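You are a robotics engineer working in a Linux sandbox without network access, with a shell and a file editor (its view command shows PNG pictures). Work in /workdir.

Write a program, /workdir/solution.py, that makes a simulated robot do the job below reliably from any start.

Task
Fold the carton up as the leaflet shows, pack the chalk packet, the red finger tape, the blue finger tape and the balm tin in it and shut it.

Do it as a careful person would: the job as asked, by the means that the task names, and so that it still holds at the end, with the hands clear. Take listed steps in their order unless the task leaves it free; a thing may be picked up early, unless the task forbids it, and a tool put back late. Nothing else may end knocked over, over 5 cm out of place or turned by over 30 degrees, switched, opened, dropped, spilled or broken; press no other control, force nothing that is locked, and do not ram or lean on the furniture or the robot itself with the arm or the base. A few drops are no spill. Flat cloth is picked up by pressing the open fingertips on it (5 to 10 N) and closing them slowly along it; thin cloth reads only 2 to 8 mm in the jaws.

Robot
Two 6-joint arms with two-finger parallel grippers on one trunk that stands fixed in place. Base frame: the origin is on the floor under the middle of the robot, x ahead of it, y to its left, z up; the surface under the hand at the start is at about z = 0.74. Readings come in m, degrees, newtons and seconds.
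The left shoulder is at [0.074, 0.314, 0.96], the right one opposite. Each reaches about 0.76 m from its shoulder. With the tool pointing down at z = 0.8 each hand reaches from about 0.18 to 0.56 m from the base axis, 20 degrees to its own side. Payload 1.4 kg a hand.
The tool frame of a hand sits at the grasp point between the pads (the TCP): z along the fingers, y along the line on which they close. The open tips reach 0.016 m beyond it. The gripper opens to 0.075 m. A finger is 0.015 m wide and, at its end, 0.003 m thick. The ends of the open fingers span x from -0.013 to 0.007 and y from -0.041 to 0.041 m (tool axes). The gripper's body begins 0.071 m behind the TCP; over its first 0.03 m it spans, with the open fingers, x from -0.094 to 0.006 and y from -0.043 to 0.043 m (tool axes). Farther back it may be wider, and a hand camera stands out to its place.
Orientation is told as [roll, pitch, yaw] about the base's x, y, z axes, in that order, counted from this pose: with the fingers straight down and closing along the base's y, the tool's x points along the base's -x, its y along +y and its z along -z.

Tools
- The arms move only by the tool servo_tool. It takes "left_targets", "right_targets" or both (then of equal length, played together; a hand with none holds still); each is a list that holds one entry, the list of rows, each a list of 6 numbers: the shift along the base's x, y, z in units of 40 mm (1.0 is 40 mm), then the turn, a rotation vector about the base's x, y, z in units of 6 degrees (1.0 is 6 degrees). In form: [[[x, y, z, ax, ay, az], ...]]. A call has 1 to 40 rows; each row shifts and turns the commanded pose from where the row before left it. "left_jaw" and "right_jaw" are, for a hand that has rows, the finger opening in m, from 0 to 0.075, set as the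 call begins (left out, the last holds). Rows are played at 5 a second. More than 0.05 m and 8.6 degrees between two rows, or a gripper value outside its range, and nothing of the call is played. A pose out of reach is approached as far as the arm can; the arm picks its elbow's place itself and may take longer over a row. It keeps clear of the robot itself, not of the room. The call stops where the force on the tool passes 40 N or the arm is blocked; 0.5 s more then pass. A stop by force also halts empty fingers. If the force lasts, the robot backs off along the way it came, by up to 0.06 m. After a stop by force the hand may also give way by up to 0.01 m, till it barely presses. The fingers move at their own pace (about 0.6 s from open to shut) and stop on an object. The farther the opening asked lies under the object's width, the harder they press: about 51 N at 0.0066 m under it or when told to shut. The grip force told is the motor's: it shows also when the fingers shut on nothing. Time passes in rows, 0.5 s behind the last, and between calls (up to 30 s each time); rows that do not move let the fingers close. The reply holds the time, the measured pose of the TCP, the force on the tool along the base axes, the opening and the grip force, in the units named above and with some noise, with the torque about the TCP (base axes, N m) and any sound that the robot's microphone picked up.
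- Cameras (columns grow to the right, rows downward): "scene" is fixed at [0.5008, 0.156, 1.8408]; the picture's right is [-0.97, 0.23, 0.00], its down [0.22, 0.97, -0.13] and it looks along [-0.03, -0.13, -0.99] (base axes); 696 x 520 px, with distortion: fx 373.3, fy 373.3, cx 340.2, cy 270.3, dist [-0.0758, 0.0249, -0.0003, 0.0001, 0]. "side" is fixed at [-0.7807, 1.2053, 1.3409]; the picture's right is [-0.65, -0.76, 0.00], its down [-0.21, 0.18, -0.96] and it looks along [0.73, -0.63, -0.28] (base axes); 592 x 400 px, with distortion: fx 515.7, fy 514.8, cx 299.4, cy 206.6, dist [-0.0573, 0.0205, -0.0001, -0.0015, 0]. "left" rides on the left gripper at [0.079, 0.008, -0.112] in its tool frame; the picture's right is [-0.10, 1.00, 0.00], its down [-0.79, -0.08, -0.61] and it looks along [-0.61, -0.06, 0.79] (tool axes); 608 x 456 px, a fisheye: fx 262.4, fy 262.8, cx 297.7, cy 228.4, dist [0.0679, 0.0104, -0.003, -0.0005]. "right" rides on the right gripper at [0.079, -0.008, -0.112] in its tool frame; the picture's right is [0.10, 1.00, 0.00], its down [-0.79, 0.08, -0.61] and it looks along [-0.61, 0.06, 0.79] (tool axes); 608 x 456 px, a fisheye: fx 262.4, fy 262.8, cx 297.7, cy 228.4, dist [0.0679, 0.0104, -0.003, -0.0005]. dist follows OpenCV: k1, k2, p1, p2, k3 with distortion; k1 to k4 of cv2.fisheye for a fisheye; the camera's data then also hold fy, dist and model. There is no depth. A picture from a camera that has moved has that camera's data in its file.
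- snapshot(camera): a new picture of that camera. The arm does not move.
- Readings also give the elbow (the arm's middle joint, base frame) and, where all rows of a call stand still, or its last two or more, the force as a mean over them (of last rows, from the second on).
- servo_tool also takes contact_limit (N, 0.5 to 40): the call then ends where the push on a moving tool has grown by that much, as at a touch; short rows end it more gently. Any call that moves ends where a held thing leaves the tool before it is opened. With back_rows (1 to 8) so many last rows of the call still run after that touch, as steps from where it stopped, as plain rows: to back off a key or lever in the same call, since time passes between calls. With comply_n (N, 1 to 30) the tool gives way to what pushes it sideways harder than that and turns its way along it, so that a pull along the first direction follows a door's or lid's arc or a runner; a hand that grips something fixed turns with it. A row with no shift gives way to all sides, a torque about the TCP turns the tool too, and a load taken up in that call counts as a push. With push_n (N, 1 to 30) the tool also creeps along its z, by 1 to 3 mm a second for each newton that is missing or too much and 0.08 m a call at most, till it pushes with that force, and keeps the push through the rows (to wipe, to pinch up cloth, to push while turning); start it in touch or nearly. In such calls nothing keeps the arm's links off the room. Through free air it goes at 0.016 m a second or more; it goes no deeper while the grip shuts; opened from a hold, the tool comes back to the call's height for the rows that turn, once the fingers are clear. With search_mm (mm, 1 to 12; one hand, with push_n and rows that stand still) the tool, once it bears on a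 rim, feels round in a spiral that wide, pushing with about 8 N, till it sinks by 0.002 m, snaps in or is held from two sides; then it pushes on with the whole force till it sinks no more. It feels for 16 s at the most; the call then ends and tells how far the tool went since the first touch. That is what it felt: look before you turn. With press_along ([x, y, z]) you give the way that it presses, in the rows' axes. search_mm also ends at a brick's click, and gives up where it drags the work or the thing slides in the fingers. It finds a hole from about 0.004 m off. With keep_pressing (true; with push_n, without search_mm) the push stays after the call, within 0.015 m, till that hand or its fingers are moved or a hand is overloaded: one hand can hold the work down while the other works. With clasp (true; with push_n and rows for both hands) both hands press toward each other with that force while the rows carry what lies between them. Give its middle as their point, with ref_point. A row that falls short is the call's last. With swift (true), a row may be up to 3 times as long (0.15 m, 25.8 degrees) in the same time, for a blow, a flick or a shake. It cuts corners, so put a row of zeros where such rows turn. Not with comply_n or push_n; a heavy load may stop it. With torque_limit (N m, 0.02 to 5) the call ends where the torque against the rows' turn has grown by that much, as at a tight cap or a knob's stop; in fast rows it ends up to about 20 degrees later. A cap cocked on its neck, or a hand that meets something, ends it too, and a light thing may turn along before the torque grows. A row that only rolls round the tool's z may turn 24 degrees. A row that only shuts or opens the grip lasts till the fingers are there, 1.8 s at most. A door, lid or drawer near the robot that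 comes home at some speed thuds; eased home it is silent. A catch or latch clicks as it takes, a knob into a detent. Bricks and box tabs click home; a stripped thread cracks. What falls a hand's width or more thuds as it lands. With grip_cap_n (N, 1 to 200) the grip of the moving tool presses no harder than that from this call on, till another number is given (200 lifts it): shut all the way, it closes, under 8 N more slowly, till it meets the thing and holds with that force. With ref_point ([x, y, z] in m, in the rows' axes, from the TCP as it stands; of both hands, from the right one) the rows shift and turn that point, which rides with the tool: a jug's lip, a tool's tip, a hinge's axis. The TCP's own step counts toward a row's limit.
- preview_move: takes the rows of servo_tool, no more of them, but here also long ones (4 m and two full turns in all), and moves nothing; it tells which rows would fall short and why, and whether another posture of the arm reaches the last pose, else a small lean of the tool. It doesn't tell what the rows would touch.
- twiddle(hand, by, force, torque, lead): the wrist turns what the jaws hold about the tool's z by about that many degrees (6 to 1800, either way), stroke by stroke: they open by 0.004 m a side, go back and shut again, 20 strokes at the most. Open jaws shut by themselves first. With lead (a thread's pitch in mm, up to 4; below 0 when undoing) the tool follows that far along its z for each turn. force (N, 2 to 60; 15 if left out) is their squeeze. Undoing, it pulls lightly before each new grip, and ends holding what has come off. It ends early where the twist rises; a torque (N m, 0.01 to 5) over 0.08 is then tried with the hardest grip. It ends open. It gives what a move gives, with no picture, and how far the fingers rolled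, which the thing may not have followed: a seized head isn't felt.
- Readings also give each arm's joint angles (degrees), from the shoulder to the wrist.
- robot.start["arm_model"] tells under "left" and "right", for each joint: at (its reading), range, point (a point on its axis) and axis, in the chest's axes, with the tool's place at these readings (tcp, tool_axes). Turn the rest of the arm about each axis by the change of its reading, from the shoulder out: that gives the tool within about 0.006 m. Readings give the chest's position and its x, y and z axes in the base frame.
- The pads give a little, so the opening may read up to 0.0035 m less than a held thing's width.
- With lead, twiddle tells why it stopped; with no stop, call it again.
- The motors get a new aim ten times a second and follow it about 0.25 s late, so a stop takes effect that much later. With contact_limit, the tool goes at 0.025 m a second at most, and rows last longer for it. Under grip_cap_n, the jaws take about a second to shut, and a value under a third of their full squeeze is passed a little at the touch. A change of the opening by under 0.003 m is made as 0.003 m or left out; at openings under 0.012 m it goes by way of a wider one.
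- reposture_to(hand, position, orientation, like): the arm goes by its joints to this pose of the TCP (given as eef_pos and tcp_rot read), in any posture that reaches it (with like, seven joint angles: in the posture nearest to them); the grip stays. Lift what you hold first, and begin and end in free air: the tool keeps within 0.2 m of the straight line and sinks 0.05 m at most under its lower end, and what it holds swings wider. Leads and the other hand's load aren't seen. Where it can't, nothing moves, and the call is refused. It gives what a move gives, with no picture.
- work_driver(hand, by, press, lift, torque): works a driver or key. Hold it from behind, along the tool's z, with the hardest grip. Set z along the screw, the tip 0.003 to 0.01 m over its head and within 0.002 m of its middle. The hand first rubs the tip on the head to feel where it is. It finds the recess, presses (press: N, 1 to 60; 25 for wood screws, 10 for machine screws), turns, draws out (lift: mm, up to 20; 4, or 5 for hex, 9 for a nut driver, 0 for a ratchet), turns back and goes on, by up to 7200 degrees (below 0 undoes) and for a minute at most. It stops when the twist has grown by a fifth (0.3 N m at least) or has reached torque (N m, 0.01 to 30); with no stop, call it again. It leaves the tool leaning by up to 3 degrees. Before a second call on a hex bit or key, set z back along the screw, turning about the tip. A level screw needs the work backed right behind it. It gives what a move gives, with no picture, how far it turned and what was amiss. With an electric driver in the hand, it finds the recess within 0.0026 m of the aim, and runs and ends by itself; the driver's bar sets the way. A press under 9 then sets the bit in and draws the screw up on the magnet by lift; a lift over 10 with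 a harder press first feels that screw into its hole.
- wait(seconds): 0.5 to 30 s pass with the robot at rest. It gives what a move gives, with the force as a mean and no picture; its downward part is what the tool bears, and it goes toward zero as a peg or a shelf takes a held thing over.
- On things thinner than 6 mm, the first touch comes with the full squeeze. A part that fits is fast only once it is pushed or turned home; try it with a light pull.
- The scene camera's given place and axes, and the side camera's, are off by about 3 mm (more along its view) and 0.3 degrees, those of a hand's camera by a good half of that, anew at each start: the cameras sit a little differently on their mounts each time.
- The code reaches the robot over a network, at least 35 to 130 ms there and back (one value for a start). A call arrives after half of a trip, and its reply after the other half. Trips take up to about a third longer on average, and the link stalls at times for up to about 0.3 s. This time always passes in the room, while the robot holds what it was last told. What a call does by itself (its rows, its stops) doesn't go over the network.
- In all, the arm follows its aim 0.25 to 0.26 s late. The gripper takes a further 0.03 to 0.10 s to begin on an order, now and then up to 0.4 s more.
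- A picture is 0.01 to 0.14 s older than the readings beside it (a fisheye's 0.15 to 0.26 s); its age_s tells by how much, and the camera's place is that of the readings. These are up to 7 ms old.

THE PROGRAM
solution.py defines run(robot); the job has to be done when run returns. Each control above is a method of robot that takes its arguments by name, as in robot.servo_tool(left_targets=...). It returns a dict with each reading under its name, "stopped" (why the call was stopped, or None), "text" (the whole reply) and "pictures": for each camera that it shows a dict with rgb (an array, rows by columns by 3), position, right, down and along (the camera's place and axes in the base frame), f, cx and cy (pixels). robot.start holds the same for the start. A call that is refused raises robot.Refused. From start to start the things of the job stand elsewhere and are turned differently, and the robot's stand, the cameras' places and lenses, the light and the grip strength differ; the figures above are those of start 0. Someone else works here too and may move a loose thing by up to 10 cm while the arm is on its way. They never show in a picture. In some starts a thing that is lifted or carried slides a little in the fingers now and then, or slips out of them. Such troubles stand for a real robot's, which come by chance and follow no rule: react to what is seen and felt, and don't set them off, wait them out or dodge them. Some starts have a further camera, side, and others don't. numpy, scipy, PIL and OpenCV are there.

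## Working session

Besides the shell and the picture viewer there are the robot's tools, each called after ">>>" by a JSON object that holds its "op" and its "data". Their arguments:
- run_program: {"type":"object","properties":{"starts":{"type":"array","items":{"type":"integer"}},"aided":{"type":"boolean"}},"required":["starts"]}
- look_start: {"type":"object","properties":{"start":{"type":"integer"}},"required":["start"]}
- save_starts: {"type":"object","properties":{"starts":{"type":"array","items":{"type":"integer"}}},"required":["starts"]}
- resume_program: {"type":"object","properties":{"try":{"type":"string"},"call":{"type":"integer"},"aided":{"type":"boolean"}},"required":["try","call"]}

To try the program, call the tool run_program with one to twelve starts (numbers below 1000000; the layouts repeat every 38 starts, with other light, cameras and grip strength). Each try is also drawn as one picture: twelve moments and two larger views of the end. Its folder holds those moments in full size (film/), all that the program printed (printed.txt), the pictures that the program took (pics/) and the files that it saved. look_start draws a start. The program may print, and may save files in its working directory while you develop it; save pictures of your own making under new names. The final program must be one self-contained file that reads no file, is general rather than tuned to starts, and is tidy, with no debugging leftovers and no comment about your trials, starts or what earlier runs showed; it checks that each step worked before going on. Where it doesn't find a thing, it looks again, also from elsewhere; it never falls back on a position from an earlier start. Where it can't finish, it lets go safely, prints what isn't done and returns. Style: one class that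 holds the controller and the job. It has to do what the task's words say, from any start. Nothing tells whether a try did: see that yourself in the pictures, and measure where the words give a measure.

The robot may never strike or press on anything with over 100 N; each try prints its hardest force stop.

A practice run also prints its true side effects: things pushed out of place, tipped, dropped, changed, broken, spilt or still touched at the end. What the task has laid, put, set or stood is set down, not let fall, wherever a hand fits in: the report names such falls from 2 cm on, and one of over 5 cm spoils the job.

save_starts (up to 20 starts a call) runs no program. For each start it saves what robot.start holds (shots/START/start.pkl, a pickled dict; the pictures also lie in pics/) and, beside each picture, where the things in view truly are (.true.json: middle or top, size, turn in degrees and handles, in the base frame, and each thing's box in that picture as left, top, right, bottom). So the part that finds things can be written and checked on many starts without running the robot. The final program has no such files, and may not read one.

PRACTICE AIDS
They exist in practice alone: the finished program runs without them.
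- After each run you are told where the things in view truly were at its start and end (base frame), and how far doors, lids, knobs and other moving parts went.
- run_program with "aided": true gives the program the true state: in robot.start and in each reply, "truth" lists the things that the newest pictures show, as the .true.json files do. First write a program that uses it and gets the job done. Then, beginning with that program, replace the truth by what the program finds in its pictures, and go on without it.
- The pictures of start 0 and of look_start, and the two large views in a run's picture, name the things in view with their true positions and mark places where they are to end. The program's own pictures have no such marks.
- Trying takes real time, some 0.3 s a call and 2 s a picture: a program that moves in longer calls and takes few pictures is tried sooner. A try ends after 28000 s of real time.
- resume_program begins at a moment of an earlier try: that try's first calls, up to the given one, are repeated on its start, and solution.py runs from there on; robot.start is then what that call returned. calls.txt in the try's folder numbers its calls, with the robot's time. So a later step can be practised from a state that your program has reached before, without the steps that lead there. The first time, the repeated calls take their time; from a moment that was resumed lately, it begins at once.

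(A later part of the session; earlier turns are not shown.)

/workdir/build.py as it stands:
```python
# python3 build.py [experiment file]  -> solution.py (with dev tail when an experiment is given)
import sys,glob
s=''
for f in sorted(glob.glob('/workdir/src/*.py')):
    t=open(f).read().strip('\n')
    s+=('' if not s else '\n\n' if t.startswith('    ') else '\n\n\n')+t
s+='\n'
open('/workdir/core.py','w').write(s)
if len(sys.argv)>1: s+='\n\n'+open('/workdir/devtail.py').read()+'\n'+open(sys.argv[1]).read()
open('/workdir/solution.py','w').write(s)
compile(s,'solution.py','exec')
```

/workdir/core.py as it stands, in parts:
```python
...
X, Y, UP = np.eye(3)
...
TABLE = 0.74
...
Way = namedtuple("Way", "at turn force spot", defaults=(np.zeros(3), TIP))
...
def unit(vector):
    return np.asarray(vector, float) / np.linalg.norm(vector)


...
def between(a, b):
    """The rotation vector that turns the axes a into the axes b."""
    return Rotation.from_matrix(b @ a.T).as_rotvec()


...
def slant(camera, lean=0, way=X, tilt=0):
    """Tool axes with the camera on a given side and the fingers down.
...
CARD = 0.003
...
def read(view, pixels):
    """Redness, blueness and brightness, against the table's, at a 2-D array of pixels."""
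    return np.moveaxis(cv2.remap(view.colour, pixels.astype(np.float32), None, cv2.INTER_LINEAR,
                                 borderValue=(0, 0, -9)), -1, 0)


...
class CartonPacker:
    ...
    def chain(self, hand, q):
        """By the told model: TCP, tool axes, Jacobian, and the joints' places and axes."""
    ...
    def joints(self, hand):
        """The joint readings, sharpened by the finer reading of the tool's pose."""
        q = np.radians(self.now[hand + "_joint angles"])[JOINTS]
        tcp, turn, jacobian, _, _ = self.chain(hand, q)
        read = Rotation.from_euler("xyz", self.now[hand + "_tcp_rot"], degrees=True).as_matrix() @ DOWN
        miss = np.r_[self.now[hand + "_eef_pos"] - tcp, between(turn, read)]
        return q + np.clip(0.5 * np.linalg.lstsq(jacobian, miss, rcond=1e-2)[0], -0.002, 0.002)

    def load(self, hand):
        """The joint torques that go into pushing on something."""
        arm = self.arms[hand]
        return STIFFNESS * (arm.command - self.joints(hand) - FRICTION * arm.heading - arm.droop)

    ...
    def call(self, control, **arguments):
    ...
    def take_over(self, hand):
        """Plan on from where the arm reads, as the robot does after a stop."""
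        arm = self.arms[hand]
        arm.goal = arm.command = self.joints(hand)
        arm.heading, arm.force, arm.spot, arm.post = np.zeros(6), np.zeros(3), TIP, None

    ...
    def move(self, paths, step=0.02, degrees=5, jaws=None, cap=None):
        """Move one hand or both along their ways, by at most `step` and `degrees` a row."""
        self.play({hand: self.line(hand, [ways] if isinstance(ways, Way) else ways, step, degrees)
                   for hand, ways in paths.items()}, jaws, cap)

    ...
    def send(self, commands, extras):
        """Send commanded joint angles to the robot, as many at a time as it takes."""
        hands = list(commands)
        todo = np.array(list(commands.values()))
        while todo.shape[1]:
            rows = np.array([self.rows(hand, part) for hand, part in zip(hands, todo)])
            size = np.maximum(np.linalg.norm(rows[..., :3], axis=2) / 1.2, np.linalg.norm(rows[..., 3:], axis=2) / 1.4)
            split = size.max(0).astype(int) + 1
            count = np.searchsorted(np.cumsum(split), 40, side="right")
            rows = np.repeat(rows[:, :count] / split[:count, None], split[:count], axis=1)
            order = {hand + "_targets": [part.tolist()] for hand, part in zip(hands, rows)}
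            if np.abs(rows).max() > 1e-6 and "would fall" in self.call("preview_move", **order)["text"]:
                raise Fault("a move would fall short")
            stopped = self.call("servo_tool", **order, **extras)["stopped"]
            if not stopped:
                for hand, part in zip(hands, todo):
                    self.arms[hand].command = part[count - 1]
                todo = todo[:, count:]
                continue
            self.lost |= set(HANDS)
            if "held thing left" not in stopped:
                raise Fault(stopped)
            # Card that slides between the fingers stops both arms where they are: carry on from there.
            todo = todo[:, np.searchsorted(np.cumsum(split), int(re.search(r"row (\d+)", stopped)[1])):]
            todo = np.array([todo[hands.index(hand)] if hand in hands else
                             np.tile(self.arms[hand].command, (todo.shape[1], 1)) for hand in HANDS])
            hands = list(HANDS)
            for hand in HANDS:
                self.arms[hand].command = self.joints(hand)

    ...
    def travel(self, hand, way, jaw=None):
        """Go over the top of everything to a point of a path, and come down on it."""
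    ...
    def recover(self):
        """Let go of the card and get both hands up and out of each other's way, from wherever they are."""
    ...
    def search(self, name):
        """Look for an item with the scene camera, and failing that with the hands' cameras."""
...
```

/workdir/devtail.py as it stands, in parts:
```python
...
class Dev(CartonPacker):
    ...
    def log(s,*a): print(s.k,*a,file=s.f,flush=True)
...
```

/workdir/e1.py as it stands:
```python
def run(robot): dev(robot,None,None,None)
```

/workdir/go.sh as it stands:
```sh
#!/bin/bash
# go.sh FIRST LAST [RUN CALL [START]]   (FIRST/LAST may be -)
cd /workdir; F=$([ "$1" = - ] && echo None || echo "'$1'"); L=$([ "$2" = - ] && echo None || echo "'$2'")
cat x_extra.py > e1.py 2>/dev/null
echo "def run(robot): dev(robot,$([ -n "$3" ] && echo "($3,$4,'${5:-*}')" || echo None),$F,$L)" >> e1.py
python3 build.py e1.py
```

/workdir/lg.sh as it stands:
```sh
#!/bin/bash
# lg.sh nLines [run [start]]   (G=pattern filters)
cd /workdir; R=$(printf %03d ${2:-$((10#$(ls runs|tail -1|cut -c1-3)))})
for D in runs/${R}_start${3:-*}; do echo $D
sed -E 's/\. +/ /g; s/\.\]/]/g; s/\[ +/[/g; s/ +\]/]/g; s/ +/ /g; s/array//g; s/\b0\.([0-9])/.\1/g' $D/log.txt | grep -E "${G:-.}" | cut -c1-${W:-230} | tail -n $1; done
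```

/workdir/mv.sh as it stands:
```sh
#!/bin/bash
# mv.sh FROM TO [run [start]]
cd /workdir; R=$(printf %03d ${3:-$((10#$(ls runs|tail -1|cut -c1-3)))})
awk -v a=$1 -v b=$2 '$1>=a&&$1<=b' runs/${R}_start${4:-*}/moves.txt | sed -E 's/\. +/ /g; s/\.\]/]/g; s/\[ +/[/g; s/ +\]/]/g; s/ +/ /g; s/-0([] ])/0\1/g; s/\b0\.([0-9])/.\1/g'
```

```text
truly, at the start (base frame, m): carton middle [0.464, 0.007, 0.741], turned 43.0 degrees; chalk packet middle [0.576, 0.49, 0.752], turned 35.0 degrees; carton inside top [0.463, 0.008, 0.743], turned 43.0 degrees; finger tape middle [0.54, 0.32, 0.75], turned -134.0 degrees; finger tape middle [0.408, -0.228, 0.75], turned -29.0 degrees; balm tin middle [0.522, -0.442, 0.75], turned -62.0 degrees; carton left side middle [0.375, -0.076, 0.741], turned to 0.0 degrees (shut 90.0, open 0.0); carton lid middle [0.324, 0.159, 0.741], turned to -0.0 degrees (shut 90.0, open 0.0); carton left lid wing middle [0.24, 0.086, 0.741], turned to 0.0 degrees (shut 90.0, open 0.0); carton left back ear middle [0.304, 0.002, 0.741], turned to 0.0 degrees (shut 90.0, open 0.0); carton lid flap middle [0.258, 0.23, 0.741], turned to -0.0 degrees (shut 90.0, open 0.0); carton back wall middle [0.392, 0.085, 0.741], turned to -0.0 degrees (shut 90.0, open 0.0); carton left front ear middle [0.448, -0.154, 0.741], turned to -0.0 degrees (shut 90.0, open 0.0); carton right lid wing middle [0.403, 0.237, 0.741], turned to 0.0 degrees (shut 90.0, open 0.0); carton right back ear middle [0.481, 0.166, 0.741], turned to 0.0 degrees (shut 90.0, open 0.0); carton front wall middle [0.537, -0.071, 0.741], turned to -0.0 degrees (shut 90.0, open 0.0)
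truly, at the end (base frame, m): carton middle [0.412, -0.083, 0.741], turned 3.0 degrees; chalk packet middle [0.372, -0.118, 0.755], turned 1.0 degrees; carton inside top [0.412, -0.081, 0.743], turned 3.0 degrees; finger tape middle [0.459, -0.117, 0.753], turned 137.0 degrees; finger tape middle [0.374, -0.048, 0.753], turned 50.0 degrees; balm tin middle [0.45, -0.05, 0.753], turned 46.0 degrees; carton left front ear middle [0.349, -0.165, 0.766], turned to 89.6 degrees (shut 90.0, open 0.0); carton wall top middle [0.417, -0.161, 0.791], turned to 89.7 degrees (shut 90.0, open 0.0); carton front wall middle [0.417, -0.164, 0.766], turned to 89.4 degrees (shut 90.0, open 0.0); carton inner wall middle [0.416, -0.157, 0.766], turned to 89.4 degrees (shut 90.0, open 0.0); carton lid flap middle [0.416, -0.153, 0.764], turned to 85.1 degrees (shut 90.0, open 0.0); carton left side middle [0.316, -0.088, 0.766], turned to 90.0 degrees (shut 90.0, open 0.0); carton left lid wing middle [0.32, -0.083, 0.769], turned to 91.1 degrees (shut 90.0, open 0.0); carton right front ear middle [0.484, -0.157, 0.766], turned to 89.6 degrees (shut 90.0, open 0.0); carton lid middle [0.412, -0.075, 0.788], turned to 94.6 degrees (shut 90.0, open 0.0); carton right lid wing middle [0.502, -0.073, 0.769], turned to 94.4 degrees (shut 90.0, open 0.0)
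truly, parts that move: carton left side turns from 90 (shut) to 0 (open) degrees: 0 at the start, 0 to 159.4 on the way, 90 at the end; carton lid turns from 90 (shut) to 0 (open) degrees: -0 at the start, -1.5 to 94.9 on the way, 94.6 at the end; carton left lid wing turns from 90 (shut) to 0 (open) degrees: 0 at the start, 0 to 172 on the way, 91.1 at the end; carton left back ear turns from 90 (shut) to 0 (open) degrees: 0 at the start, -74 to 164 on the way, 89.4 at the end; carton lid flap turns from 90 (shut) to 0 (open) degrees: -0 at the start, -0 to 116.7 on the way, 85.1 at the end; carton back wall turns from 90 (shut) to 0 (open) degrees: -0 at the start, -0.1 to 90.5 on the way, 87.6 at the end; carton left front ear turns from 90 (shut) to 0 (open) degrees: -0 at the start, -74 to 165.3 on the way, 89.6 at the end; carton right lid wing turns from 90 (shut) to 0 (open) degrees: 0 at the start, 0 to 172 on the way, 94.4 at the end
Trying again: stopped in row 8 (left hand): the arm was blocked (hand on something outside); the commanded pose is now the measured one

start 63: the program ran to its end; ended at 1377 s after 1312 calls; force stops 0; side effects: none; picture: runs/092_start63/film.png
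truly, at the start (base frame, m): carton middle [0.31, 0.086, 0.741], turned -171.0 degrees; chalk packet middle [0.311, 0.481, 0.752], turned 165.0 degrees; carton inside top [0.311, 0.084, 0.743], turned -171.0 degrees; finger tape middle [0.362, 0.327, 0.75], turned 11.0 degrees; finger tape middle [0.583, -0.337, 0.75], turned 72.0 degrees; balm tin middle [0.403, -0.349, 0.75], turned 33.0 degrees; carton lid middle [0.342, -0.119, 0.741], turned to 0.0 degrees (shut 90.0, open 0.0); carton front wall middle [0.294, 0.191, 0.741], turned to -0.0 degrees (shut 90.0, open 0.0); carton left front ear middle [0.414, 0.211, 0.741], turned to -0.0 degrees (shut 90.0, open 0.0); carton back wall middle [0.327, -0.019, 0.741], turned to -0.0 degrees (shut 90.0, open 0.0); carton wall top middle [0.29, 0.219, 0.741], turned to -0.0 degrees (shut 90.0, open 0.0); carton inner wall middle [0.286, 0.246, 0.741], turned to 0.0 degrees (shut 90.0, open 0.0); carton right lid wing middle [0.233, -0.139, 0.741], turned to 0.0 degrees (shut 90.0, open 0.0); carton left side middle [0.43, 0.104, 0.741], turned to 0.0 degrees (shut 90.0, open 0.0); carton right back ear middle [0.207, -0.037, 0.741], turned to 0.0 degrees (shut 90.0, open 0.0); carton lid flap middle [0.357, -0.214, 0.741], turned to 0.0 degrees (shut 90.0, open 0.0)
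truly, at the end (base frame, m): carton middle [0.373, 0.036, 0.741], turned -177.0 degrees; chalk packet middle [0.311, 0.481, 0.752], turned 165.0 degrees; carton inside top [0.373, 0.035, 0.743], turned -177.0 degrees; finger tape middle [0.362, 0.327, 0.75], turned 11.0 degrees; finger tape middle [0.583, -0.337, 0.75], turned 72.0 degrees; balm tin middle [0.403, -0.349, 0.75], turned 33.0 degrees; carton lid flap middle [0.39, -0.267, 0.742], turned to 0.0 degrees (shut 90.0, open 0.0); carton right lid wing middle [0.274, -0.18, 0.742], turned to 0.1 degrees (shut 90.0, open 0.0); carton lid middle [0.385, -0.17, 0.742], turned to -0.0 degrees (shut 90.0, open 0.0); carton wall top middle [0.368, 0.115, 0.791], turned to 82.4 degrees (shut 90.0, open 0.0); carton right front ear middle [0.302, 0.111, 0.765], turned to 89.6 degrees (shut 90.0, open 0.0); carton front wall middle [0.368, 0.118, 0.766], turned to 89.5 degrees (shut 90.0, open 0.0); carton inner wall middle [0.368, 0.111, 0.767], turned to 96.7 degrees (shut 90.0, open 0.0); carton left front ear middle [0.436, 0.119, 0.767], turned to 89.6 degrees (shut 90.0, open 0.0); carton left lid wing middle [0.496, -0.167, 0.742], turned to 0.1 degrees (shut 90.0, open 0.0); carton right back ear middle [0.309, -0.046, 0.765], turned to 88.1 degrees (shut 90.0, open 0.0)
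truly, parts that move: carton lid turns from 90 (shut) to 0 (open) degrees: 0 at the start, 0 to 0.1 on the way, -0 at the end; carton front wall turns from 90 (shut) to 0 (open) degrees: -0 at the start, -0.1 to 90.6 on the way, 89.5 at the end; carton left front ear turns from 90 (shut) to 0 (open) degrees: -0 at the start, -34.3 to 170.9 on the way, 89.6 at the end; carton back wall turns from 90 (shut) to 0 (open) degrees: -0 at the start, -0 to 2.5 on the way, 0 at the end; carton wall top turns from 90 (shut) to 0 (open) degrees: -0 at the start, -0 to 97.4 on the way, 82.4 at the end; carton inner wall turns from 90 (shut) to 0 (open) degrees: 0 at the start, -0.2 to 109.2 on the way, 96.7 at the end; carton right lid wing turns from 90 (shut) to 0 (open) degrees: 0 at the start, 0 to 0.1 on the way, 0.1 at the end; carton left side turns from 90 (shut) to 0 (open) degrees: 0 at the start, 0 to 148.1 on the way, 88.9 at the end
Gave up, as the inner wall's tabs do not click in. Not done: folding the front wall up and rolling it in; creasing the lid's wings and flap; folding the back wall up; packing; shutting the lid
```

```bash
cd /workdir && python3 sm.py 92
```

```text
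194:|room@252 asidech C asidebl C asidebl C|br ...|s P 27/20 S 89|br ..|s P 19 S 95|e E 46 Q 85|e E 51 Q 90|e E 49 Q 91|e E 48 Q 93|rs 81? S 90?|rs 86? S 93?|fr@807 P 0 P 0 P 13/7 P 10/5 P 15/5 P 14/5 P 11/5 P 13/5 P 14/5 P 10/5 P 22/16 L 48,24/18|end@1115
47:|room@282 asidebl C asidech C|br ...|s P 30/21 S 90|br ..|s P <512 FAULT Fault('stopped in row 1 (left hand): force on tool pas> 0 P 19 S 95|e E 46 Q 79 Q 93|e E 53 Q 91|e E 51 Q 91|e E 50 Q 91|rs 83? S 91?|rs 86? S 92?|fr@860 P 13/9 P 30/21 L 0/45,92/22 L 28/48,63/22 R ♪ 92/98 T |w P 19 S 97|w P <1131 FAULT OutOfReach('work is too near for right hand') [('act',>|br ... P S|fl P 27 S 61|bk@1315 LL 16 PB 32?|cha@1383 C|red C|blu C|bal C|shut@1552 CL PL 85?,96,65/85|end@1807
49:|room@257|br ....|s P 0 P 6 P 20 S 89|br ..|s P ♪thud, thud <529 FAULT Fault('carton is not to be seen') [('<lambda>', 1187),> <544 FAULT Fault('carton is not to be seen') [('<lambda>', 1187),> <559 FAULT Fault('carton is not to be seen') [('<lambda>', 1187),> <574 FAULT Fault('carton is not to be seen') [('<lambda>', 1187),> <589 FAULT Fault('carton is not to be seen') [('<lambda>', 1187),> <604 FAULT Fault('carton is not to be seen') [('<lambda>', 1187),> <619 FAULT Fault('carton is not to be seen') [('<lambda>', 1187),> <634 FAULT Fault('carton is not to be seen') [('<lambda>', 1187),> <649 FAULT Fault('carton is not to be seen') [('<lambda>', 1187),> <664 FAULT Fault('carton is not to be seen') [('<lambda>', 1187),> <679 FAULT Fault('carton is not to be seen') [('<lambda>', 1187),> <694 FAULT Fault('carton is not to be seen') [('<lambda>', 1187),>|end@694
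50:|room@252 asidere C|br ...|s P 7 P 27 S 90|br ..|s P <480 FAULT Fault('stopped in row 8 (left hand): arm was blocked (> 0 P <500 FAULT Fault('stopped in row 8 (left hand): arm was blocked (> -0 P <520 FAULT Fault('stopped in row 8 (left hand): arm was blocked (> 0 P <540 FAULT Fault('stopped in row 8 (left hand): arm was blocked (> 0 P <560 FAULT Fault('stopped in row 8 (left hand): arm was blocked (> 0 P <580 FAULT Fault('stopped in row 8 (left hand): arm was blocked (> 0 P <600 FAULT Fault('stopped in row 8 (left hand): arm was blocked (> 0 P <620 FAULT Fault('stopped in row 8 (left hand): arm was blocked (> 0 P <640 FAULT Fault('stopped in row 8 (left hand): arm was blocked (> 0 P <660 FAULT Fault('stopped in row 8 (left hand): arm was blocked (> 0 P <680 FAULT Fault('stopped in row 8 (left hand): arm was blocked (> -0 P <700 FAULT Fault('stopped in row 8 (left hand): arm was blocked (> 0|end@715
53:|room@252 asidere C asidech C|br .....|s P 4 P 22/17 S 89|br ..|s P 26/22 S 96|e E 46 Q 83|e E 55 Q 93|e E 48 Q 90|e E 50 Q 92|rs 83? S 90?|rs 87? S 92?|fr@863 P 12/5 P 21/14 L 46,25/17 R ♪ 92/99 T |w P 23 S 100|w P 24 S 96|fl P 27 S 60|bk@1258 LL 15 PB 33?|cha@1326 C|red C|blu asidebl C C|bal C|shut@1538 CL PL 85?,97,63/85|end@1798
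57:|room@257 asidere C asidebl C|br ...|s P 7 P 24 S 89|br ..|s P 18 S 96|e E 46 Q 84|e E 48 Q 91|e E 49 Q 90|e E 52 Q 90|rs 84? S 89?|rs 85? S 93?|fr@816 P 14/9 P 25/21 L 45,29/22 R 88,17/109 R 88,20/103 R 88,20/99 R 88,20/99 R 88,20/99 R 88,17/99 R 88,17/99 R 88,17/99 R 88,17/99|end@1256
60:|room@252 asidebl C <271 FAULT Fault('stopped in row 9 (right hand): arm was blocked;> asidebl <280 FAULT Fault('stopped in row 14 (right hand): arm was blocked> asidebl C|br ...|s P 27/21 S 90|br ..|s P 19 S 95|e E 39 Q <588 FAULT Fault('stopped in row 8 (right hand): arm was blocked;> 81/85|e E 49 Q <649 FAULT Fault('stopped in row 8 (right hand): arm was blocked;> 87|e E 51 Q 90|e E 77/85 Q 77/84|rs 83? S 91?|rs 86? S 93?|fr@810 P 13/8 P 20 L 46,28/20 R ♪ 92/97 T |w P <988 FAULT Fault('stopped in row 2 (right hand): arm was blocked > 0 P <1016 FAULT Fault('stopped in row 9 (right hand): arm was blocked > 12 P <1046 FAULT Fault('stopped in row 9 (right hand): arm was blocked > 17/24 S 96|w P <1116 FAULT OutOfReach('work is too near for right hand') [('act',>|br .... P <1186 FAULT OutOfReach('work is too near for right hand') [('act',>|br ... P <1229 FAULT OutOfReach('work is too near for right hand') [('act',>|br ... P <1273 FAULT OutOfReach('work is too near for right hand') [('act',>|br ... P S <1367 FAULT Fault('stopped in row 1 (right hand): arm was blocked > S|fl P 23 S 53|bk@1498 LL 15 PB 33?|cha@1566 C|red C|blu C <1690 FAULT Fault('stopped in row 8 (right hand): arm was blocked;> C <1744 FAULT Fault('stopped in row 5 (right hand): arm was blocked;>|bal C <1792 FAULT Fault('stopped in row 8 (right hand): arm was blocked;> C <1838 FAULT Fault('stopped in row 12 (right hand): arm was blocked> <1845 FAULT Fault('stopped in row 10 (right hand): force on tool p> C <1871 FAULT Fault('stopped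 in row 5 (right hand): arm was blocked;> C <1910 FAULT Fault('stopped in row 5 (right hand): arm was blocked;> ♪thud|shut@1919 CL PL 91?,90/95,65/85|end@2192
63:|room@252|br ...|s P 2 P 26/20 S 89|br ..|s P <446 FAULT OutOfReach('work is too near for left hand') [('act', >|br ... P P S|e E 48 Q 87|e E 48 Q 88|e E 50 Q 93/88|e E <742 FAULT OutOfReach('work is too far for left hand') [('act', 1>|br ... E Q|rs 81? S 90?|rs 87? S 93?|fr@880 P 9 P 15 P 18 L 46,27/21 R 87,72/101 R 87,68/98 R 87,72/98 R 87,72/98 R 87,68/97 R 87,72/97 R 87,68/97 R 87,72/97|end@1311
64:|room@262 asidebl C asideba draw asideba draw asideba draw asideba searchba <423 FAULT Fault('balm tin is nowhere to be seen') [('<lambda>', > 425 EXC [('dev', 1848), ('work', 437), ('f', 1836), ('make_room', 1500), ('persist', 448), ('<lambda>', 1501)] KeyError('balm tin')

74:|room@282 asidebl C asidere C|br .....|s P 4 P 26/20 S 90|br ..|s P 32/22 S 94|e E 47 Q 84|e E 50 Q 89|e E 48 Q 87|e E 49 Q 90|rs 83? S 90?|rs 87? S 91?|fr@882 P 12/7 P 19/14 L 47,23/16 R 88,56/99 R ♪ 92/97 T |w P 7 P 24 S 96|w P <1205 FAULT Fault('stopped in row 8 (left hand): arm was blocked (> 0 P 24 S 96|fl P 25 S 60|bk@1359 LL 16 PB 33|cha@1427 C|red C|blu C|bal C|shut@1597 CL PL 88?,95,51/85|end@1838
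```

```bash
cd /workdir
G="FAULT" W=330 ./lg.sh 2 92 50; ./mv.sh 466 482 92 50; grep -E "^(47[0-9]|480) servo" runs/092_start50/texts.txt | cut -c1-200 | tail -3; G="calib|survey|foot" ./lg.sh 4 92 50;  G="calib|survey|foot" ./lg.sh 4 92 60; G="calib|survey|foot" ./lg.sh 4 92 49
```

```text
runs/092_start50
680 !! FAULT Fault('stopped in row 8 (left hand): the arm was blocked (hand on something outside); the commanded pose is now the measured one') [('act_or_slide', 1047), ('act', 1180), ('f', 1836), ('start_fold', 1119), ('move', 633), ('play', 1816), ('play', 659), ('send', 690)] 
700 !! FAULT Fault('stopped in row 8 (left hand): the arm was blocked (hand on something outside); the commanded pose is now the measured one') [('act_or_slide', 1047), ('act', 1180), ('f', 1836), ('start_fold', 1119), ('move', 633), ('play', 1816), ('play', 659), ('send', 690)] 
467 l [40 -110 90] err [0 .3 -.2] dr [1 0 1] F [0 0 2] w 75.0 g .0
471 r [133 394 142] err [-1.5 -1.4 1.5] dr [-1 0 -1] F [0 0 -1] w .0 g 34.3
474 l [76 -20 53] err [0 -2.7 .1] dr [-1 0 0] F [0 0 0] w 75.0 g .1
476 l [77 -23 8] err [-1.5 -.3 -1.3] dr [0 0 0] F [0 0 -1] w 75.0 g .0
478 l [102 -23 4] err [-.1 .3 2.4] dr [1 -1 0] F [0 0 -16] w 74.7 g .0
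482 l [120 -29 129] err [-3.3 4.9 -2.9] dr [1 1 0] F [0 -1 1] w 75.0 g .0
476 servo_tool time: 491.0
478 servo_tool time: 493.1
480 servo_tool time: 495.8
runs/092_start50
8 survey [.466 -.072 179.676] off [-1.499 2.318] edge .290 wall -.600 {'chal': ([.64, .33, 112]), 'red ': ([.45, .28, 0]), 'blue': ([.54, -.46, 0]), 'balm': ([.69, -.34, 0])}
8 foot .715 bench [.41 .055 180] [.385 .055 180]
128 calibrated left True [.1 .5 0 -5.4 0 -.2] [-22.1 4.2 2.5 -3.1 0 2.5]
250 calibrated right True [.5 -.2 -.4 -1 2.1 4.6] [-8.9 2.7 -2.9 2.8 -.8 -.8]
runs/092_start60
8 survey [.452 -.02 167.69] off [5.545 -1.587] edge .250 wall -.550 {'chal': ([.38, .36, 114]), 'red ': ([.59, .29, 0]), 'blue': ([.6 , -.28, 0]), 'balm': ([.67, -.38, 0])}
8 foot .645 bench [.41 .055 180] [.385 .055 180]
128 calibrated left True [-.1 .6 .3 1.4 .3 -2.6] [11 -4.7 -2.9 1.7 -.9 -2]
250 calibrated right True [0 -1 1 10.1 -2.6 -1.6] [49.8 -6.8 -9.4 1.7 .6 -.7]
runs/092_start49
8 survey [.511 -.011 149.258] off [11.38 3.318] edge .355 wall -.550 {'chal': ([.66, .35, 216]), 'red ': ([.5 , .31, 0]), 'blue': ([.71, -.41, 0]), 'balm': ([.65, -.33, 0])}
8 foot .755 bench [.44 .055 180] [.395 .055 180]
133 calibrated left True [-.7 .3 .2 -1.2 -1.5 -1.8] [5.4 3.1 -1.6 1.1 .8 0]
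255 calibrated right True [.5 -.6 .5 -.8 1.9 -.7] [8.8 8.2 -4.8 -1 .3 -.1]
```

```bash
cd /workdir && grep FAULT runs/092_start60/log.txt | sed -E "s/; the commanded pose is now the measured one//; s/\('(f|play|send|move|persist)', [0-9]+\),? ?//g; s/FAULT Fault//; s/the //g" | cut -c1-200
```

```text
271 !! ('stopped in row 9 (right hand): arm was blocked') [('<lambda>', 1501), ('set_aside', 1612), ('carry', 1578), ('travel', 993), ] 
280 !! ('stopped in row 14 (right hand): arm was blocked') [('<lambda>', 1501), ('set_aside', 1605), ('close_look', 1552), ('travel', 993), ] 
588 !! ('stopped in row 8 (right hand): arm was blocked') [('act_or_slide', 1047), ('act', 1228), ('squeeze_ear', 1280), ] 
649 !! ('stopped in row 8 (right hand): arm was blocked') [('act_or_slide', 1047), ('act', 1228), ('squeeze_ear', 1280), ] 
988 !! ('stopped in row 2 (right hand): arm was blocked (hand on something outside)') [('act_or_slide', 1047), ('act', 1398), ('start_fold', 1125), ('grip', 638), ] 
1016 !! ('stopped in row 9 (right hand): arm was blocked (hand on something outside)') [('act_or_slide', 1047), ('act', 1398), ('start_fold', 1128), ] 
1046 !! ('stopped in row 9 (right hand): arm was blocked (hand on something outside)') [('act_or_slide', 1047), ('act', 1398), ('start_fold', 1128), ] 
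1116 !! FAULT OutOfReach('work is too near for right hand') [('act', 1398), ('start_fold', 1115), ('choose', 550)] 
1186 !! FAULT OutOfReach('work is too near for right hand') [('act', 1398), ('start_fold', 1115), ('choose', 550)] 
1229 !! FAULT OutOfReach('work is too near for right hand') [('act', 1398), ('start_fold', 1115), ('choose', 550)] 
1273 !! FAULT OutOfReach('work is too near for right hand') [('act', 1398), ('start_fold', 1115), ('choose', 550)] right hand would fall short: row 1 (row 1: arm would meet robot's body; short by 0.00
1367 !! ('stopped in row 1 (right hand): arm was blocked (hand on something outside)') [('act_or_slide', 1047), ('act', 1402), ('swing', 1154), ('lead', 711), ] 
1690 !! ('stopped in row 8 (right hand): arm was blocked') [('act', 1650), ('close_look', 1552), ('travel', 989), ('rise', 984), ] 
1744 !! ('stopped in row 5 (right hand): arm was blocked') [('look', 1641), ('look_in', 1663), ('peer', 1033), ('travel', 989), ('rise', 984), ] 
1792 !! ('stopped in row 8 (right hand): arm was blocked') [('act', 1656), ('carry', 1586), ('set_down', 1576), ('rise', 984), ] 
1838 !! ('stopped in row 12 (right hand): arm was blocked') [('act', 1656), ('carry', 1582), ('set_down', 1572), ('travel', 989), ('rise', 984), ] 
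1845 !! ('stopped in row 10 (right hand): force on tool passed its limit at 40 N (readings are from after stop)') [('look', 1641), ('look_in', 1663), ('peer', 1033), ('travel', 989), ('rise', 984), ] 
1871 !! ('stopped in row 5 (right hand): arm was blocked') [('act', 1656), ('carry', 1578), ('travel', 993), ] 
1910 !! ('stopped in row 5 (right hand): arm was blocked') [('act', 1656), ('carry', 1586), ('set_down', 1572), ('travel', 989), ('rise', 984), ] 
```

```bash
cd /workdir && ./mv.sh 253 285 92 60; awk '/^271 servo/,/^272 /' runs/092_start60/texts.txt | head -24 | cut -c1-170; python3 jl.py 092_start60 2>/dev/null | head -20; cat jl.py
```

```text
255 r [-207 222 93] err [1.3 .9 2.6] dr [0 -1 0] F [-1 0 0] w 75.0 g .0
260 r [-257 206 84] err [-.9 -1 -5.7] dr [0 1 -1] F [0 0 1] w 75.0 g .0
265 r [-206 220 86] err [.3 -.2 -4.1] dr [0 1 0] F [0 0 1] w 75.0 g .1
274 r [-207 219 108] err [-31.2 -2.2 -27.3] dr [-1 9 0] F [4 0 2] w 75.0 g .1
277 r [91 347 141] err [-1.6 1.2 .9] dr [0 0 0] F [0 0 -1] w 75.0 g .1
271 servo_tool time: 263.4
left_eef_pos: [0.2901, 0.3448, 0.9036]
left_tcp_rot: [0.3, -2.3, 3.0]
left_wrist_force: [-0.4, 0.6, 0.9]
left_torque: [0.02, -0.02, 0.01]
left_width: 0.075
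left_gripper_force: 0.1
left_joint angles: [-9.7, 1.8, 0.0, 120.0, 55.8, 90.1, -6.7]
left_elbow: [0.0879, 0.305, 1.2241]
right_eef_pos: [0.6148, -0.2734, 0.8335]
right_tcp_rot: [-8.1, -16.6, 31.5]
right_wrist_force: [-8.3, -0.8, -0.6]
right_torque: [0.04, -0.06, 0.03]
right_width: 0.075
right_gripper_force: 0.0
right_joint angles: [4.7, 68.0, 0.0, 32.2, 61.3, 89.9, -25.6]
right_elbow: [0.324, -0.278, 1.059]
right joints allow a turn about the tool's z of: [150.0, -90.0]
chest position: [-0.0, 0.0001, 0.96]
chest axes: [[1.0, 0.0, 0.0], [0.0, 1.0, 0.0], [0.0, 0.0, 1.0]]
stops so far: 1
stopped in row 9 (right hand): the arm was blocked; the commanded pose is now the measured one
272 reposture_to time: 264.2
import numpy as np,sys,glob
np.set_printoptions(precision=2,suppress=True,linewidth=200)
for f in sorted(glob.glob(f'runs/{sys.argv[1]}_*/joints.txt')):
  R=[l.split() for l in open(f)]
  for h in 'lr':
    D=np.array([r[2:] for r in R if r[1]==h],float); D=D[D[:,0]==0]
    if len(D)<5: continue
    e,hd,st=D[:,1:7],D[:,7:13],D[:,19:25]; print(f,h,len(D))
    for j in range(6):
        o=f' J{j}'
        for s in 1,-1:
            for lo,hi in (0,.4),(.4,1.5),(1.5,99):
                m=(hd[:,j]==s)&(abs(st[:,j])>=lo)&(abs(st[:,j])<hi)
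                o+=f' | {np.median(e[m,j]):5.2f}±{1.5*np.median(abs(e[m,j]-np.median(e[m,j]))):.2f}({m.sum():2d})' if m.sum()>1 else ' |'+' '*15
            o+=' |'
        print(o)
```

```bash
cd /workdir && cat > stops.py <<'E'
# python3 stops.py GLOB : joint angles and forces at stops
import sys,glob,re
for d in sorted(glob.glob('runs/'+sys.argv[1])):
    T=re.split(r'\n(?=\d+ [a-z_]+ )',open(d+'/texts.txt').read()); last=None
    for t in T:
        m=re.search(r'stopped in row (\d+) \((\w+) hand\): (.*?)[;\n]',t)
        if m and 'held thing' not in m[3]:
            h=m[2]; g=lambda k,t=t:re.search(h+'_'+k+r': (.*)',t)[1].replace(', ',' ')
            print(d[5:].replace('_start',':'),t.split()[0],h[0],'row',m[1],m[3][4:22].replace('arm was ','')+('*' if 'outside' in m[3] else ''),g('joint angles').replace(' 0.0 ',' '),'F',g('wrist_force'),'T',g('torque'))
E
python3 stops.py "092_*" | awk '!/092:50 [5-7]/' | cut -c1-170; python3 -c "
import pickle;s=pickle.load(open('shots/60/start.pkl','rb'));print(s['arm_model']['right']['range'],s['arm_model']['right']['at'])"
```

```text
092:47 512 l row 1 force on the tool  [49.3 34.2 115.6 31.6 92.5 -40.7] F [-0.9 -1.3 3.5] T [-0.07 -0.18 0.0]
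092:50 480 l row 8 blocked (h* [43.3 31.9 119.1 24.4 83.5 -44.3] F [-0.4 -0.4 7.7] T [-0.05 -0.39 0.0]
092:60 271 r row 9 blocked [4.7 68.0 32.2 61.3 89.9 -25.6] F [-8.3 -0.8 -0.6] T [0.04 -0.06 0.03]
092:60 280 r row 14 blocked [2.8 58.5 41.4 56.8 92.4 2.2] F [-6.8 -0.5 -0.6] T [0.01 -0.04 0.02]
092:60 283 r row 6 force on the tool  [2.7 61.8 40.1 58.4 92.4 2.2] F [-3.5 0.2 -1.9] T [0.0 -0.02 -0.03]
092:60 588 r row 8 blocked [55.1 25.3 108.1 19.8 82.6 -30.8] F [-0.1 -0.9 0.4] T [-0.03 -0.04 0.01]
092:60 649 r row 8 blocked [37.3 56.1 55.6 45.7 77.4 -48.6] F [0.4 0.1 -0.1] T [0.06 -0.03 0.0]
092:60 988 r row 2 blocked (h* [25.1 52.3 79.1 40.4 92.0 -62.9] F [0.4 -0.6 5.5] T [0.05 0.34 0.0]
092:60 1016 r row 9 blocked (h* [30.6 34.1 113.1 6.4 101.8 -58.2] F [0.3 -1.4 5.4] T [-0.02 0.38 -0.01]
092:60 1046 r row 9 blocked (h* [35.4 28.5 130.1 -14.1 109.5 -54.3] F [0.8 -2.2 6.2] T [-0.03 0.24 -0.03]
092:60 1367 r row 1 blocked (h* [26.1 13.8 134.6 9.9 82.4 -60.7] F [0.0 1.0 0.2] T [0.02 0.09 -0.04]
092:60 1690 r row 8 blocked [38.5 46.7 47.9 55.8 83.5 40.0] F [0.4 0.5 0.2] T [-0.02 0.01 -0.01]
092:60 1744 r row 5 blocked [54.3 54.3 54.8 46.1 88.4 -35.2] F [-0.3 0.0 0.0] T [0.02 0.0 0.05]
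092:60 1752 r row 7 blocked [54.4 43.8 50.9 53.3 89.0 -35.3] F [-0.5 -0.8 -0.4] T [0.0 -0.03 0.02]
092:60 1783 r row 12 blocked [-8.0 52.4 37.7 44.3 92.3 1.6] F [-7.2 1.2 -3.3] T [-0.03 -0.06 -0.01]
092:60 1792 r row 8 blocked [-7.8 64.9 38.4 39.7 92.4 1.6] F [5.4 -1.0 0.4] T [0.04 0.05 0.01]
092:60 1829 r row 12 blocked [-8.2 48.9 48.0 39.4 92.3 1.4] F [4.9 -0.5 1.3] T [0.02 0.04 0.02]
092:60 1842 r row 7 blocked [-8.2 62.1 39.6 50.2 92.3 1.4] F [-14.4 2.3 -4.7] T [-0.01 0.03 -0.01]
092:60 1845 r row 10 force on the tool  [-8.3 53.0 39.6 55.5 92.3 1.4] F [6.4 -1.2 0.4] T [0.04 0.03 -0.01]
092:60 1871 r row 5 blocked [-8.4 68.3 40.6 36.8 92.3 1.5] F [-1.7 0.0 -1.2] T [0.01 0.03 0.01]
092:60 1908 r row 21 blocked [43.4 54.8 35.4 54.5 74.1 -42.6] F [-1.5 -2.3 -2.5] T [-0.02 -0.01 0.03]
092:60 1910 r row 5 blocked [43.3 57.9 32.9 59.9 73.8 -42.5] F [-1.3 -1.4 -2.5] T [-0.03 0.05 0.04]
092:60 1913 r row 5 blocked [43.3 57.0 33.5 57.9 73.7 -42.5] F [3.6 3.2 1.0] T [-0.01 0.03 0.0]
092:74 1205 l row 8 blocked (h* [37.6 30.2 124.3 27.5 90.2 -50.1] F [-1.8 -0.8 6.4] T [-0.07 -0.35 -0.06]
[[-148.0, 173.0], [-88.0, 118.0], [0.0, 0.0], [2.0, 175.0], [-88.0, 88.0], [2.0, 178.0], [-118.0, 118.0]] [33.02, 18.44, 0.0, 88.93, 71.79, 89.27, 32.37]
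```

```bash
cd /workdir && ls runs/092_start50 | grep -v "^p0\|^st_"; grep -E "^ *(478|480)\b" runs/092_start50/calls.txt | cut -c1-400; python3 - <<'E'
import pickle,numpy as np
np.set_printoptions(precision=4,suppress=True)
for n in 0,50,60:
    s=pickle.load(open(f'shots/{n}/start.pkl','rb'))
    m=s['arm_model']['right']; print(n,np.array(m['point'])[:2].ravel(),m['at'],s['right_eef_pos'],s['right_tcp_rot'])
E
grep -h calibrated runs/08[01]_*/log.txt runs/092_*/log.txt | sed -E 's/ +/ /g' | cut -d' ' -f3,5-
```

```text
calls.txt
film
film.png
joints.txt
log.txt
moves.txt
pics
printed.txt
solution.py
texts.txt
478 493.1 s servo_tool
480 495.8 s servo_tool
0 [ 0.06   -0.3    -0.0409  0.0763 -0.2884  0.    ] [35.42, 22.91, 0.0, 83.17, 73.65, 89.36, 34.8] [0.3212, -0.081, 0.9528] [0.7, 0.1, 0.6]
50 [ 0.06   -0.3    -0.0409  0.0756 -0.3125  0.    ] [-38.65, 4.84, 0.0, 94.72, 80.23, 90.16, -38.23] [0.2459, -0.4842, 1.0011] [-0.3, -0.1, -0.4]
60 [ 0.06   -0.3    -0.0409  0.0768 -0.2891  0.    ] [33.02, 18.44, 0.0, 88.93, 71.79, 89.27, 32.37] [0.3157, -0.1034, 0.9541] [1.1, -0.3, 0.7]
left [0.7 0.9 0.5 0.4 0.6 1. ] [ 0.7 -0.1 0.6 -0.5 1.9 -0.3] [ 6.6 -9.3 -3.1 0.6 1.2 -0.2]
right [0.6 0.9 0.6 0.3 0.6 0.8] [-0. -0.5 0.9 3.7 0.1 -2.4] [24.1 -4.7 -5. 0.4 2.2 -0.5]
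left [0.5 0.7 0.6 0.9 1. 0.8] [ 0.1 0. 0.2 -0.9 2.5 -2.3] [-3.3 -1.6 -2.7 -2.5 -1.4 1.3]
right [0.8 1.5 2.4 1.8 0.8 0.6] [ 0.3 1.1 0.5 2.1 -0.5 -2.4] [14.6 4.5 -0.5 1.6 0.2 -1.2]
left [0.5 0.7 0.6 0.5 0.6 0.9] [-0.7 -0.1 0.7 2.9 -1.8 1.7] [16.3 -0.4 -3.4 1.8 0.1 -0.8]
right [0.6 0.5 0.5 0.4 0.5 0.8] [ 0.7 -0.1 0.8 -1.4 1.6 -1.3] [ 2.9 -1.6 -0.7 0.5 -0.1 -0.5]
left [0.7 0.7 0.4 0.6 0.7 0.8] [-0.1 0.2 0.7 0.7 -0.6 6.5] [ 5.9 10.4 -2.2 0.8 -0.6 -1.4]
right [0.8 0.6 0.6 0.4 0.8 0.7] [ 0.3 0.7 1.2 -2.6 1. 3.4] [-4.3 4.2 1.9 0.6 2.8 -0.3]
left [1. 0.8 0.5 0.9 1. 0.8] [ 0. -0. 0.2 -1. 2.5 -2.4] [-3.8 -1.6 -2.5 -2.5 -1.1 1.5]
right [0.9 1.8 3.2 2.7 1.1 0.7] [ 0.3 1.2 0.3 2.2 -0.5 -2.3] [14.5 4.4 -0.8 1.8 0.1 -1. ]
left [0.7 0.9 0.8 0.7 0.7 1.1] [-0.9 0.3 0.8 2.5 -1.9 1.6] [16.1 -1.5 -1.8 2. -0. -1.4]
right [1. 1.1 0.9 0.6 0.5 1.1] [ 0.6 0.1 0.5 -1.4 1.6 -1.6] [ 3.1 -0.8 -1.1 0.1 -0.5 -1. ]
left [0.6 1.1 1.1 0.7 0.9 0.8] [-0.5 0. 0.3 -2.4 -1.3 -0.4] [-12.9 -6.7 0. -1.8 0.6 0.2]
right [0.6 0.9 0.6 0.5 0.7 0.7] [ 0. 0.2 0.6 1.4 0.8 -2.9] [ 5.3 -2.8 -0.3 2.6 2.5 -1.6]
left [0.6 1.1 0.4 0.6 0.7 0.9] [-0.7 0.2 0.3 -1.2 -1.5 -1.8] [ 5.5 3. -1.7 1.2 0.9 0. ]
right [1. 1.3 0.9 0.5 0.6 0.9] [ 0.4 -0.4 0.4 -0.9 1.9 -0.8] [ 7.5 7.9 -3.6 -1.2 0.7 0.2]
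left [0.9 0.9 0.8 0.8 0.6 1. ] [-0.2 0.7 0.9 0.2 -0.6 6.5] [ 5.6 8.8 -0.6 0.5 -1. -2.7]
right [1. 0.9 1.2 0.5 0.8 0.9] [ 0.3 0.8 1.1 -2.7 1. 3.4] [-2.6 4.3 0.7 0. 2.7 -0.6]
left [0.5 0.9 0.5 0.7 0.7 0.8] [-0.5 -0.7 0.9 2.4 -0.4 0.6] [13.5 -4.7 -3.8 0.3 -0.4 0.7]
right [0.5 1.5 0.5 0.5 0.6 0.7] [-0.5 0.3 0.4 -1. -1.3 -2.4] [-1.3 -5. 1.2 -0.4 -0.1 0.9]
left [ 0.7 -0. 0.1 -0.7 2.5 -2.3] [-4.4 -4.4 -1.5 0.7 1.4 0.3]
right [-0.3 1.3 0.4 2.2 -0.6 -2.4] [ 7.6 -0.1 -0.3 2. 0.9 -0.6]
left [-0.5 0.3 0.2 -2.6 -1.2 -0.4] [-13.5 -6.7 1.2 -1.6 0.1 0.8]
right [ 0. 0.3 0.6 1.4 0.8 -2.9] [ 4.8 -3. 0.4 2.7 2.5 -1.4]
left [-0.7 0.3 0.2 -1.2 -1.5 -1.8] [ 5.4 3.1 -1.6 1.1 0.8 0. ]
right [ 0.5 -0.6 0.5 -0.8 1.9 -0.7] [ 8.8 8.2 -4.8 -1. 0.3 -0.1]
left [ 0.1 0.5 0. -5.4 0. -0.2] [-22.1 4.2 2.5 -3.1 0. 2.5]
right [ 0.5 -0.2 -0.4 -1. 2.1 4.6] [-8.9 2.7 -2.9 2.8 -0.8 -0.8]
left [ 0.4 -0.4 0.6 -2.7 1.8 -4. ] [-9.3 -6.5 -0.3 0.8 -0.7 0.9]
right [ 0.4 -0.9 0.3 1.1 1.7 2.5] [ 2.2 0.2 -2.1 3.8 0.3 -2.5]
left [-0.2 0.6 0.9 0.1 -0.6 6.6] [ 6.2 9. -0.5 0.6 -1.1 -2.5]
right [ 0.3 0.8 1.2 -2.7 1. 3.4] [-2.5 4.2 0.9 0. 2.7 -0.7]
left [-0.1 0.6 0.3 1.4 0.3 -2.6] [11. -4.7 -2.9 1.7 -0.9 -2. ]
right [ 0. -1. 1. 10.1 -2.6 -1.6] [49.8 -6.8 -9.4 1.7 0.6 -0.7]
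left [-0.3 0.6 1. 1. -0.8 0.4] [14.7 -3.7 -1. -0.3 -1.7 0.6]
right [-0.7 -0.1 0.4 -1.9 -1.5 -1.8] [-4. -2.1 0.1 0.3 0.2 -1.1]
left [ 0.2 0.3 0.7 1.2 1.8 -3.3] [ 3.3 2.1 -2.1 -2. -1.5 1.6]
right [-0.2 0.6 0.2 -1.6 -0.9 0.1] [-6.6 8. -0.5 0.1 0.9 -0.9]
left [ 1. 0.3 0.2 -3.5 2.4 0.3] [-12.1 3. 1.3 0.4 0.2 -0.4]
right [-1.4 -0.1 0.8 -0.7 -2. 2.9] [-6.2 4. -2. 1.1 2.3 -0.3]
```

```bash
cd /workdir && cat > x_extra.py <<'E'
def _x(c):
    h='right'; A=c.arms[h]
    def rep(tag,cmd=None):
        cmd=A.command if cmd is None else cmd
        a,b=c.chain(h,cmd),c.chain(h,c.joints(h))
        c.log(tag,'cmd',np.degrees(cmd).round(),'lag',np.degrees(cmd-c.joints(h)).round(1),'dp',((a[0]-b[0])*1e3).round(),'da',np.degrees(np.linalg.norm(between(b[1],a[1]))).round(1),c.now[h+'_wrist_force'])
    send=c.send
    def spy(commands,extras):
        c.tgt=commands[h][-1] if h in commands else None
        send(commands,extras)
    c.send=spy
    for way in (X,unit([1,1.1,0])):
        foot=np.r_[A.points[0,:2],0]
        c.travel(h,Way(foot+way*.38+UP*.86,slant(-way,10)),0)
        try:
            for r in np.arange(.40,.66,.02):
                c.move({h:Way(foot+way*r+UP*.86,slant(-way,10))}); rep(f'{r:.2f}')
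        except Fault as f: rep(str(f)[:50],c.tgt)
        c.call('snapshot',camera='scene'); c.call('snapshot',camera='side') if 'side' in c.robot.start['pictures'] else 0
        if h in c.lost: c.take_over(h)
        c.move({h:Way(foot+way*.38+UP*.88,slant(-way,10))}); c.recover()
    for p in ([.33,-.1],[.42,-.12]):
        c.travel(h,Way(np.r_[p,TABLE+.01],slant(-Y)),0)
        try:
            for F in 10,18,22,24,26,28,30,32,34,36:
                c.move({h:Way(np.r_[p,TABLE+CARD],slant(-Y),-F*UP)}); rep(f'F{F}')
        except Fault as f: rep(str(f)[:50],c.tgt)
        c.recover()
    del c.send
_f=_flat
_flat=lambda c:_f(c)+[('x',lambda:_x(c))]
E
./go.sh x x 92 252 60
```

```text
(no output)
```

>>> {"op": "resume_program", "data": {"try": "runs/092_start60", "call": 252}}

```text
start 60: the program ran to its end; ended at 341 s after 103 calls; force stops 0; side effects: none; picture: runs/093_start60/film.png
truly, at the start (base frame, m): carton middle [0.446, -0.018, 0.741], turned 168.0 degrees; chalk packet middle [0.374, 0.365, 0.752], turned 114.0 degrees; carton inside top [0.446, -0.02, 0.743], turned 168.0 degrees; finger tape middle [0.585, 0.295, 0.75], turned -139.0 degrees; finger tape middle [0.6, -0.279, 0.75], turned 64.0 degrees; balm tin middle [0.668, -0.381, 0.75], turned -23.0 degrees; carton right back ear middle [0.305, -0.095, 0.741], turned to 0.0 degrees (shut 90.0, open 0.0); carton right lid wing middle [0.293, -0.199, 0.741], turned to 0.0 degrees (shut 90.0, open 0.0); carton back wall middle [0.423, -0.122, 0.741], turned to -0.0 degrees (shut 90.0, open 0.0); carton lid middle [0.401, -0.22, 0.741], turned to 0.0 degrees (shut 90.0, open 0.0); carton right side middle [0.328, 0.008, 0.741], turned to 0.0 degrees (shut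 90.0, open 0.0); carton right front ear middle [0.351, 0.113, 0.741], turned to -0.0 degrees (shut 90.0, open 0.0); carton lid flap middle [0.381, -0.315, 0.741], turned to 0.0 degrees (shut 90.0, open 0.0); carton left back ear middle [0.541, -0.147, 0.741], turned to 0.0 degrees (shut 90.0, open 0.0); carton left lid wing middle [0.509, -0.247, 0.741], turned to 0.0 degrees (shut 90.0, open 0.0); carton front wall middle [0.469, 0.086, 0.741], turned to -0.0 degrees (shut 90.0, open 0.0)
truly, at the end (base frame, m): carton middle [0.446, -0.018, 0.742], turned 168.0 degrees; chalk packet middle [0.374, 0.365, 0.752], turned 114.0 degrees; carton inside top [0.445, -0.02, 0.743], turned 168.0 degrees; finger tape middle [0.585, 0.295, 0.75], turned -139.0 degrees; finger tape middle [0.6, -0.279, 0.75], turned 64.0 degrees; balm tin middle [0.668, -0.381, 0.75], turned -23.0 degrees; carton lid flap middle [0.38, -0.315, 0.741], turned to -0.0 degrees (shut 90.0, open 0.0); carton right lid wing middle [0.292, -0.2, 0.742], turned to 0.0 degrees (shut 90.0, open 0.0); carton lid middle [0.401, -0.22, 0.741], turned to 0.0 degrees (shut 90.0, open 0.0); carton right back ear middle [0.305, -0.095, 0.742], turned to 0.0 degrees (shut 90.0, open 0.0); carton right front ear middle [0.351, 0.113, 0.742], turned to -0.0 degrees (shut 90.0, open 0.0); carton left lid wing middle [0.509, -0.247, 0.742], turned to 0.0 degrees (shut 90.0, open 0.0); carton back wall middle [0.423, -0.122, 0.742], turned to -0.0 degrees (shut 90.0, open 0.0); carton inner wall middle [0.481, 0.14, 0.741], turned to 0.0 degrees (shut 90.0, open 0.0); carton wall top middle [0.475, 0.113, 0.741], turned to 0.0 degrees (shut 90.0, open 0.0); carton front wall middle [0.469, 0.086, 0.742], turned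 to 0.0 degrees (shut 90.0, open 0.0)
truly, parts that move: carton right back ear turns from 90 (shut) to 0 (open) degrees: 0 at the start, -0.1 to 0 on the way, 0 at the end; carton right lid wing turns from 90 (shut) to 0 (open) degrees: 0 at the start, 0 to 0 on the way, 0 at the end; carton back wall turns from 90 (shut) to 0 (open) degrees: -0 at the start, -0 to -0 on the way, -0 at the end; carton lid turns from 90 (shut) to 0 (open) degrees: 0 at the start, 0 to 0.2 on the way, 0 at the end; carton right side turns from 90 (shut) to 0 (open) degrees: 0 at the start, 0 to 0.1 on the way, 0 at the end; carton right front ear turns from 90 (shut) to 0 (open) degrees: -0 at the start, -0 to -0 on the way, -0 at the end; carton lid flap turns from 90 (shut) to 0 (open) degrees: 0 at the start, 0 to 0 on the way, -0 at the end; carton left back ear turns from 90 (shut) to 0 (open) degrees: 0 at the start, 0 to 0 on the way, 0 at the end
```

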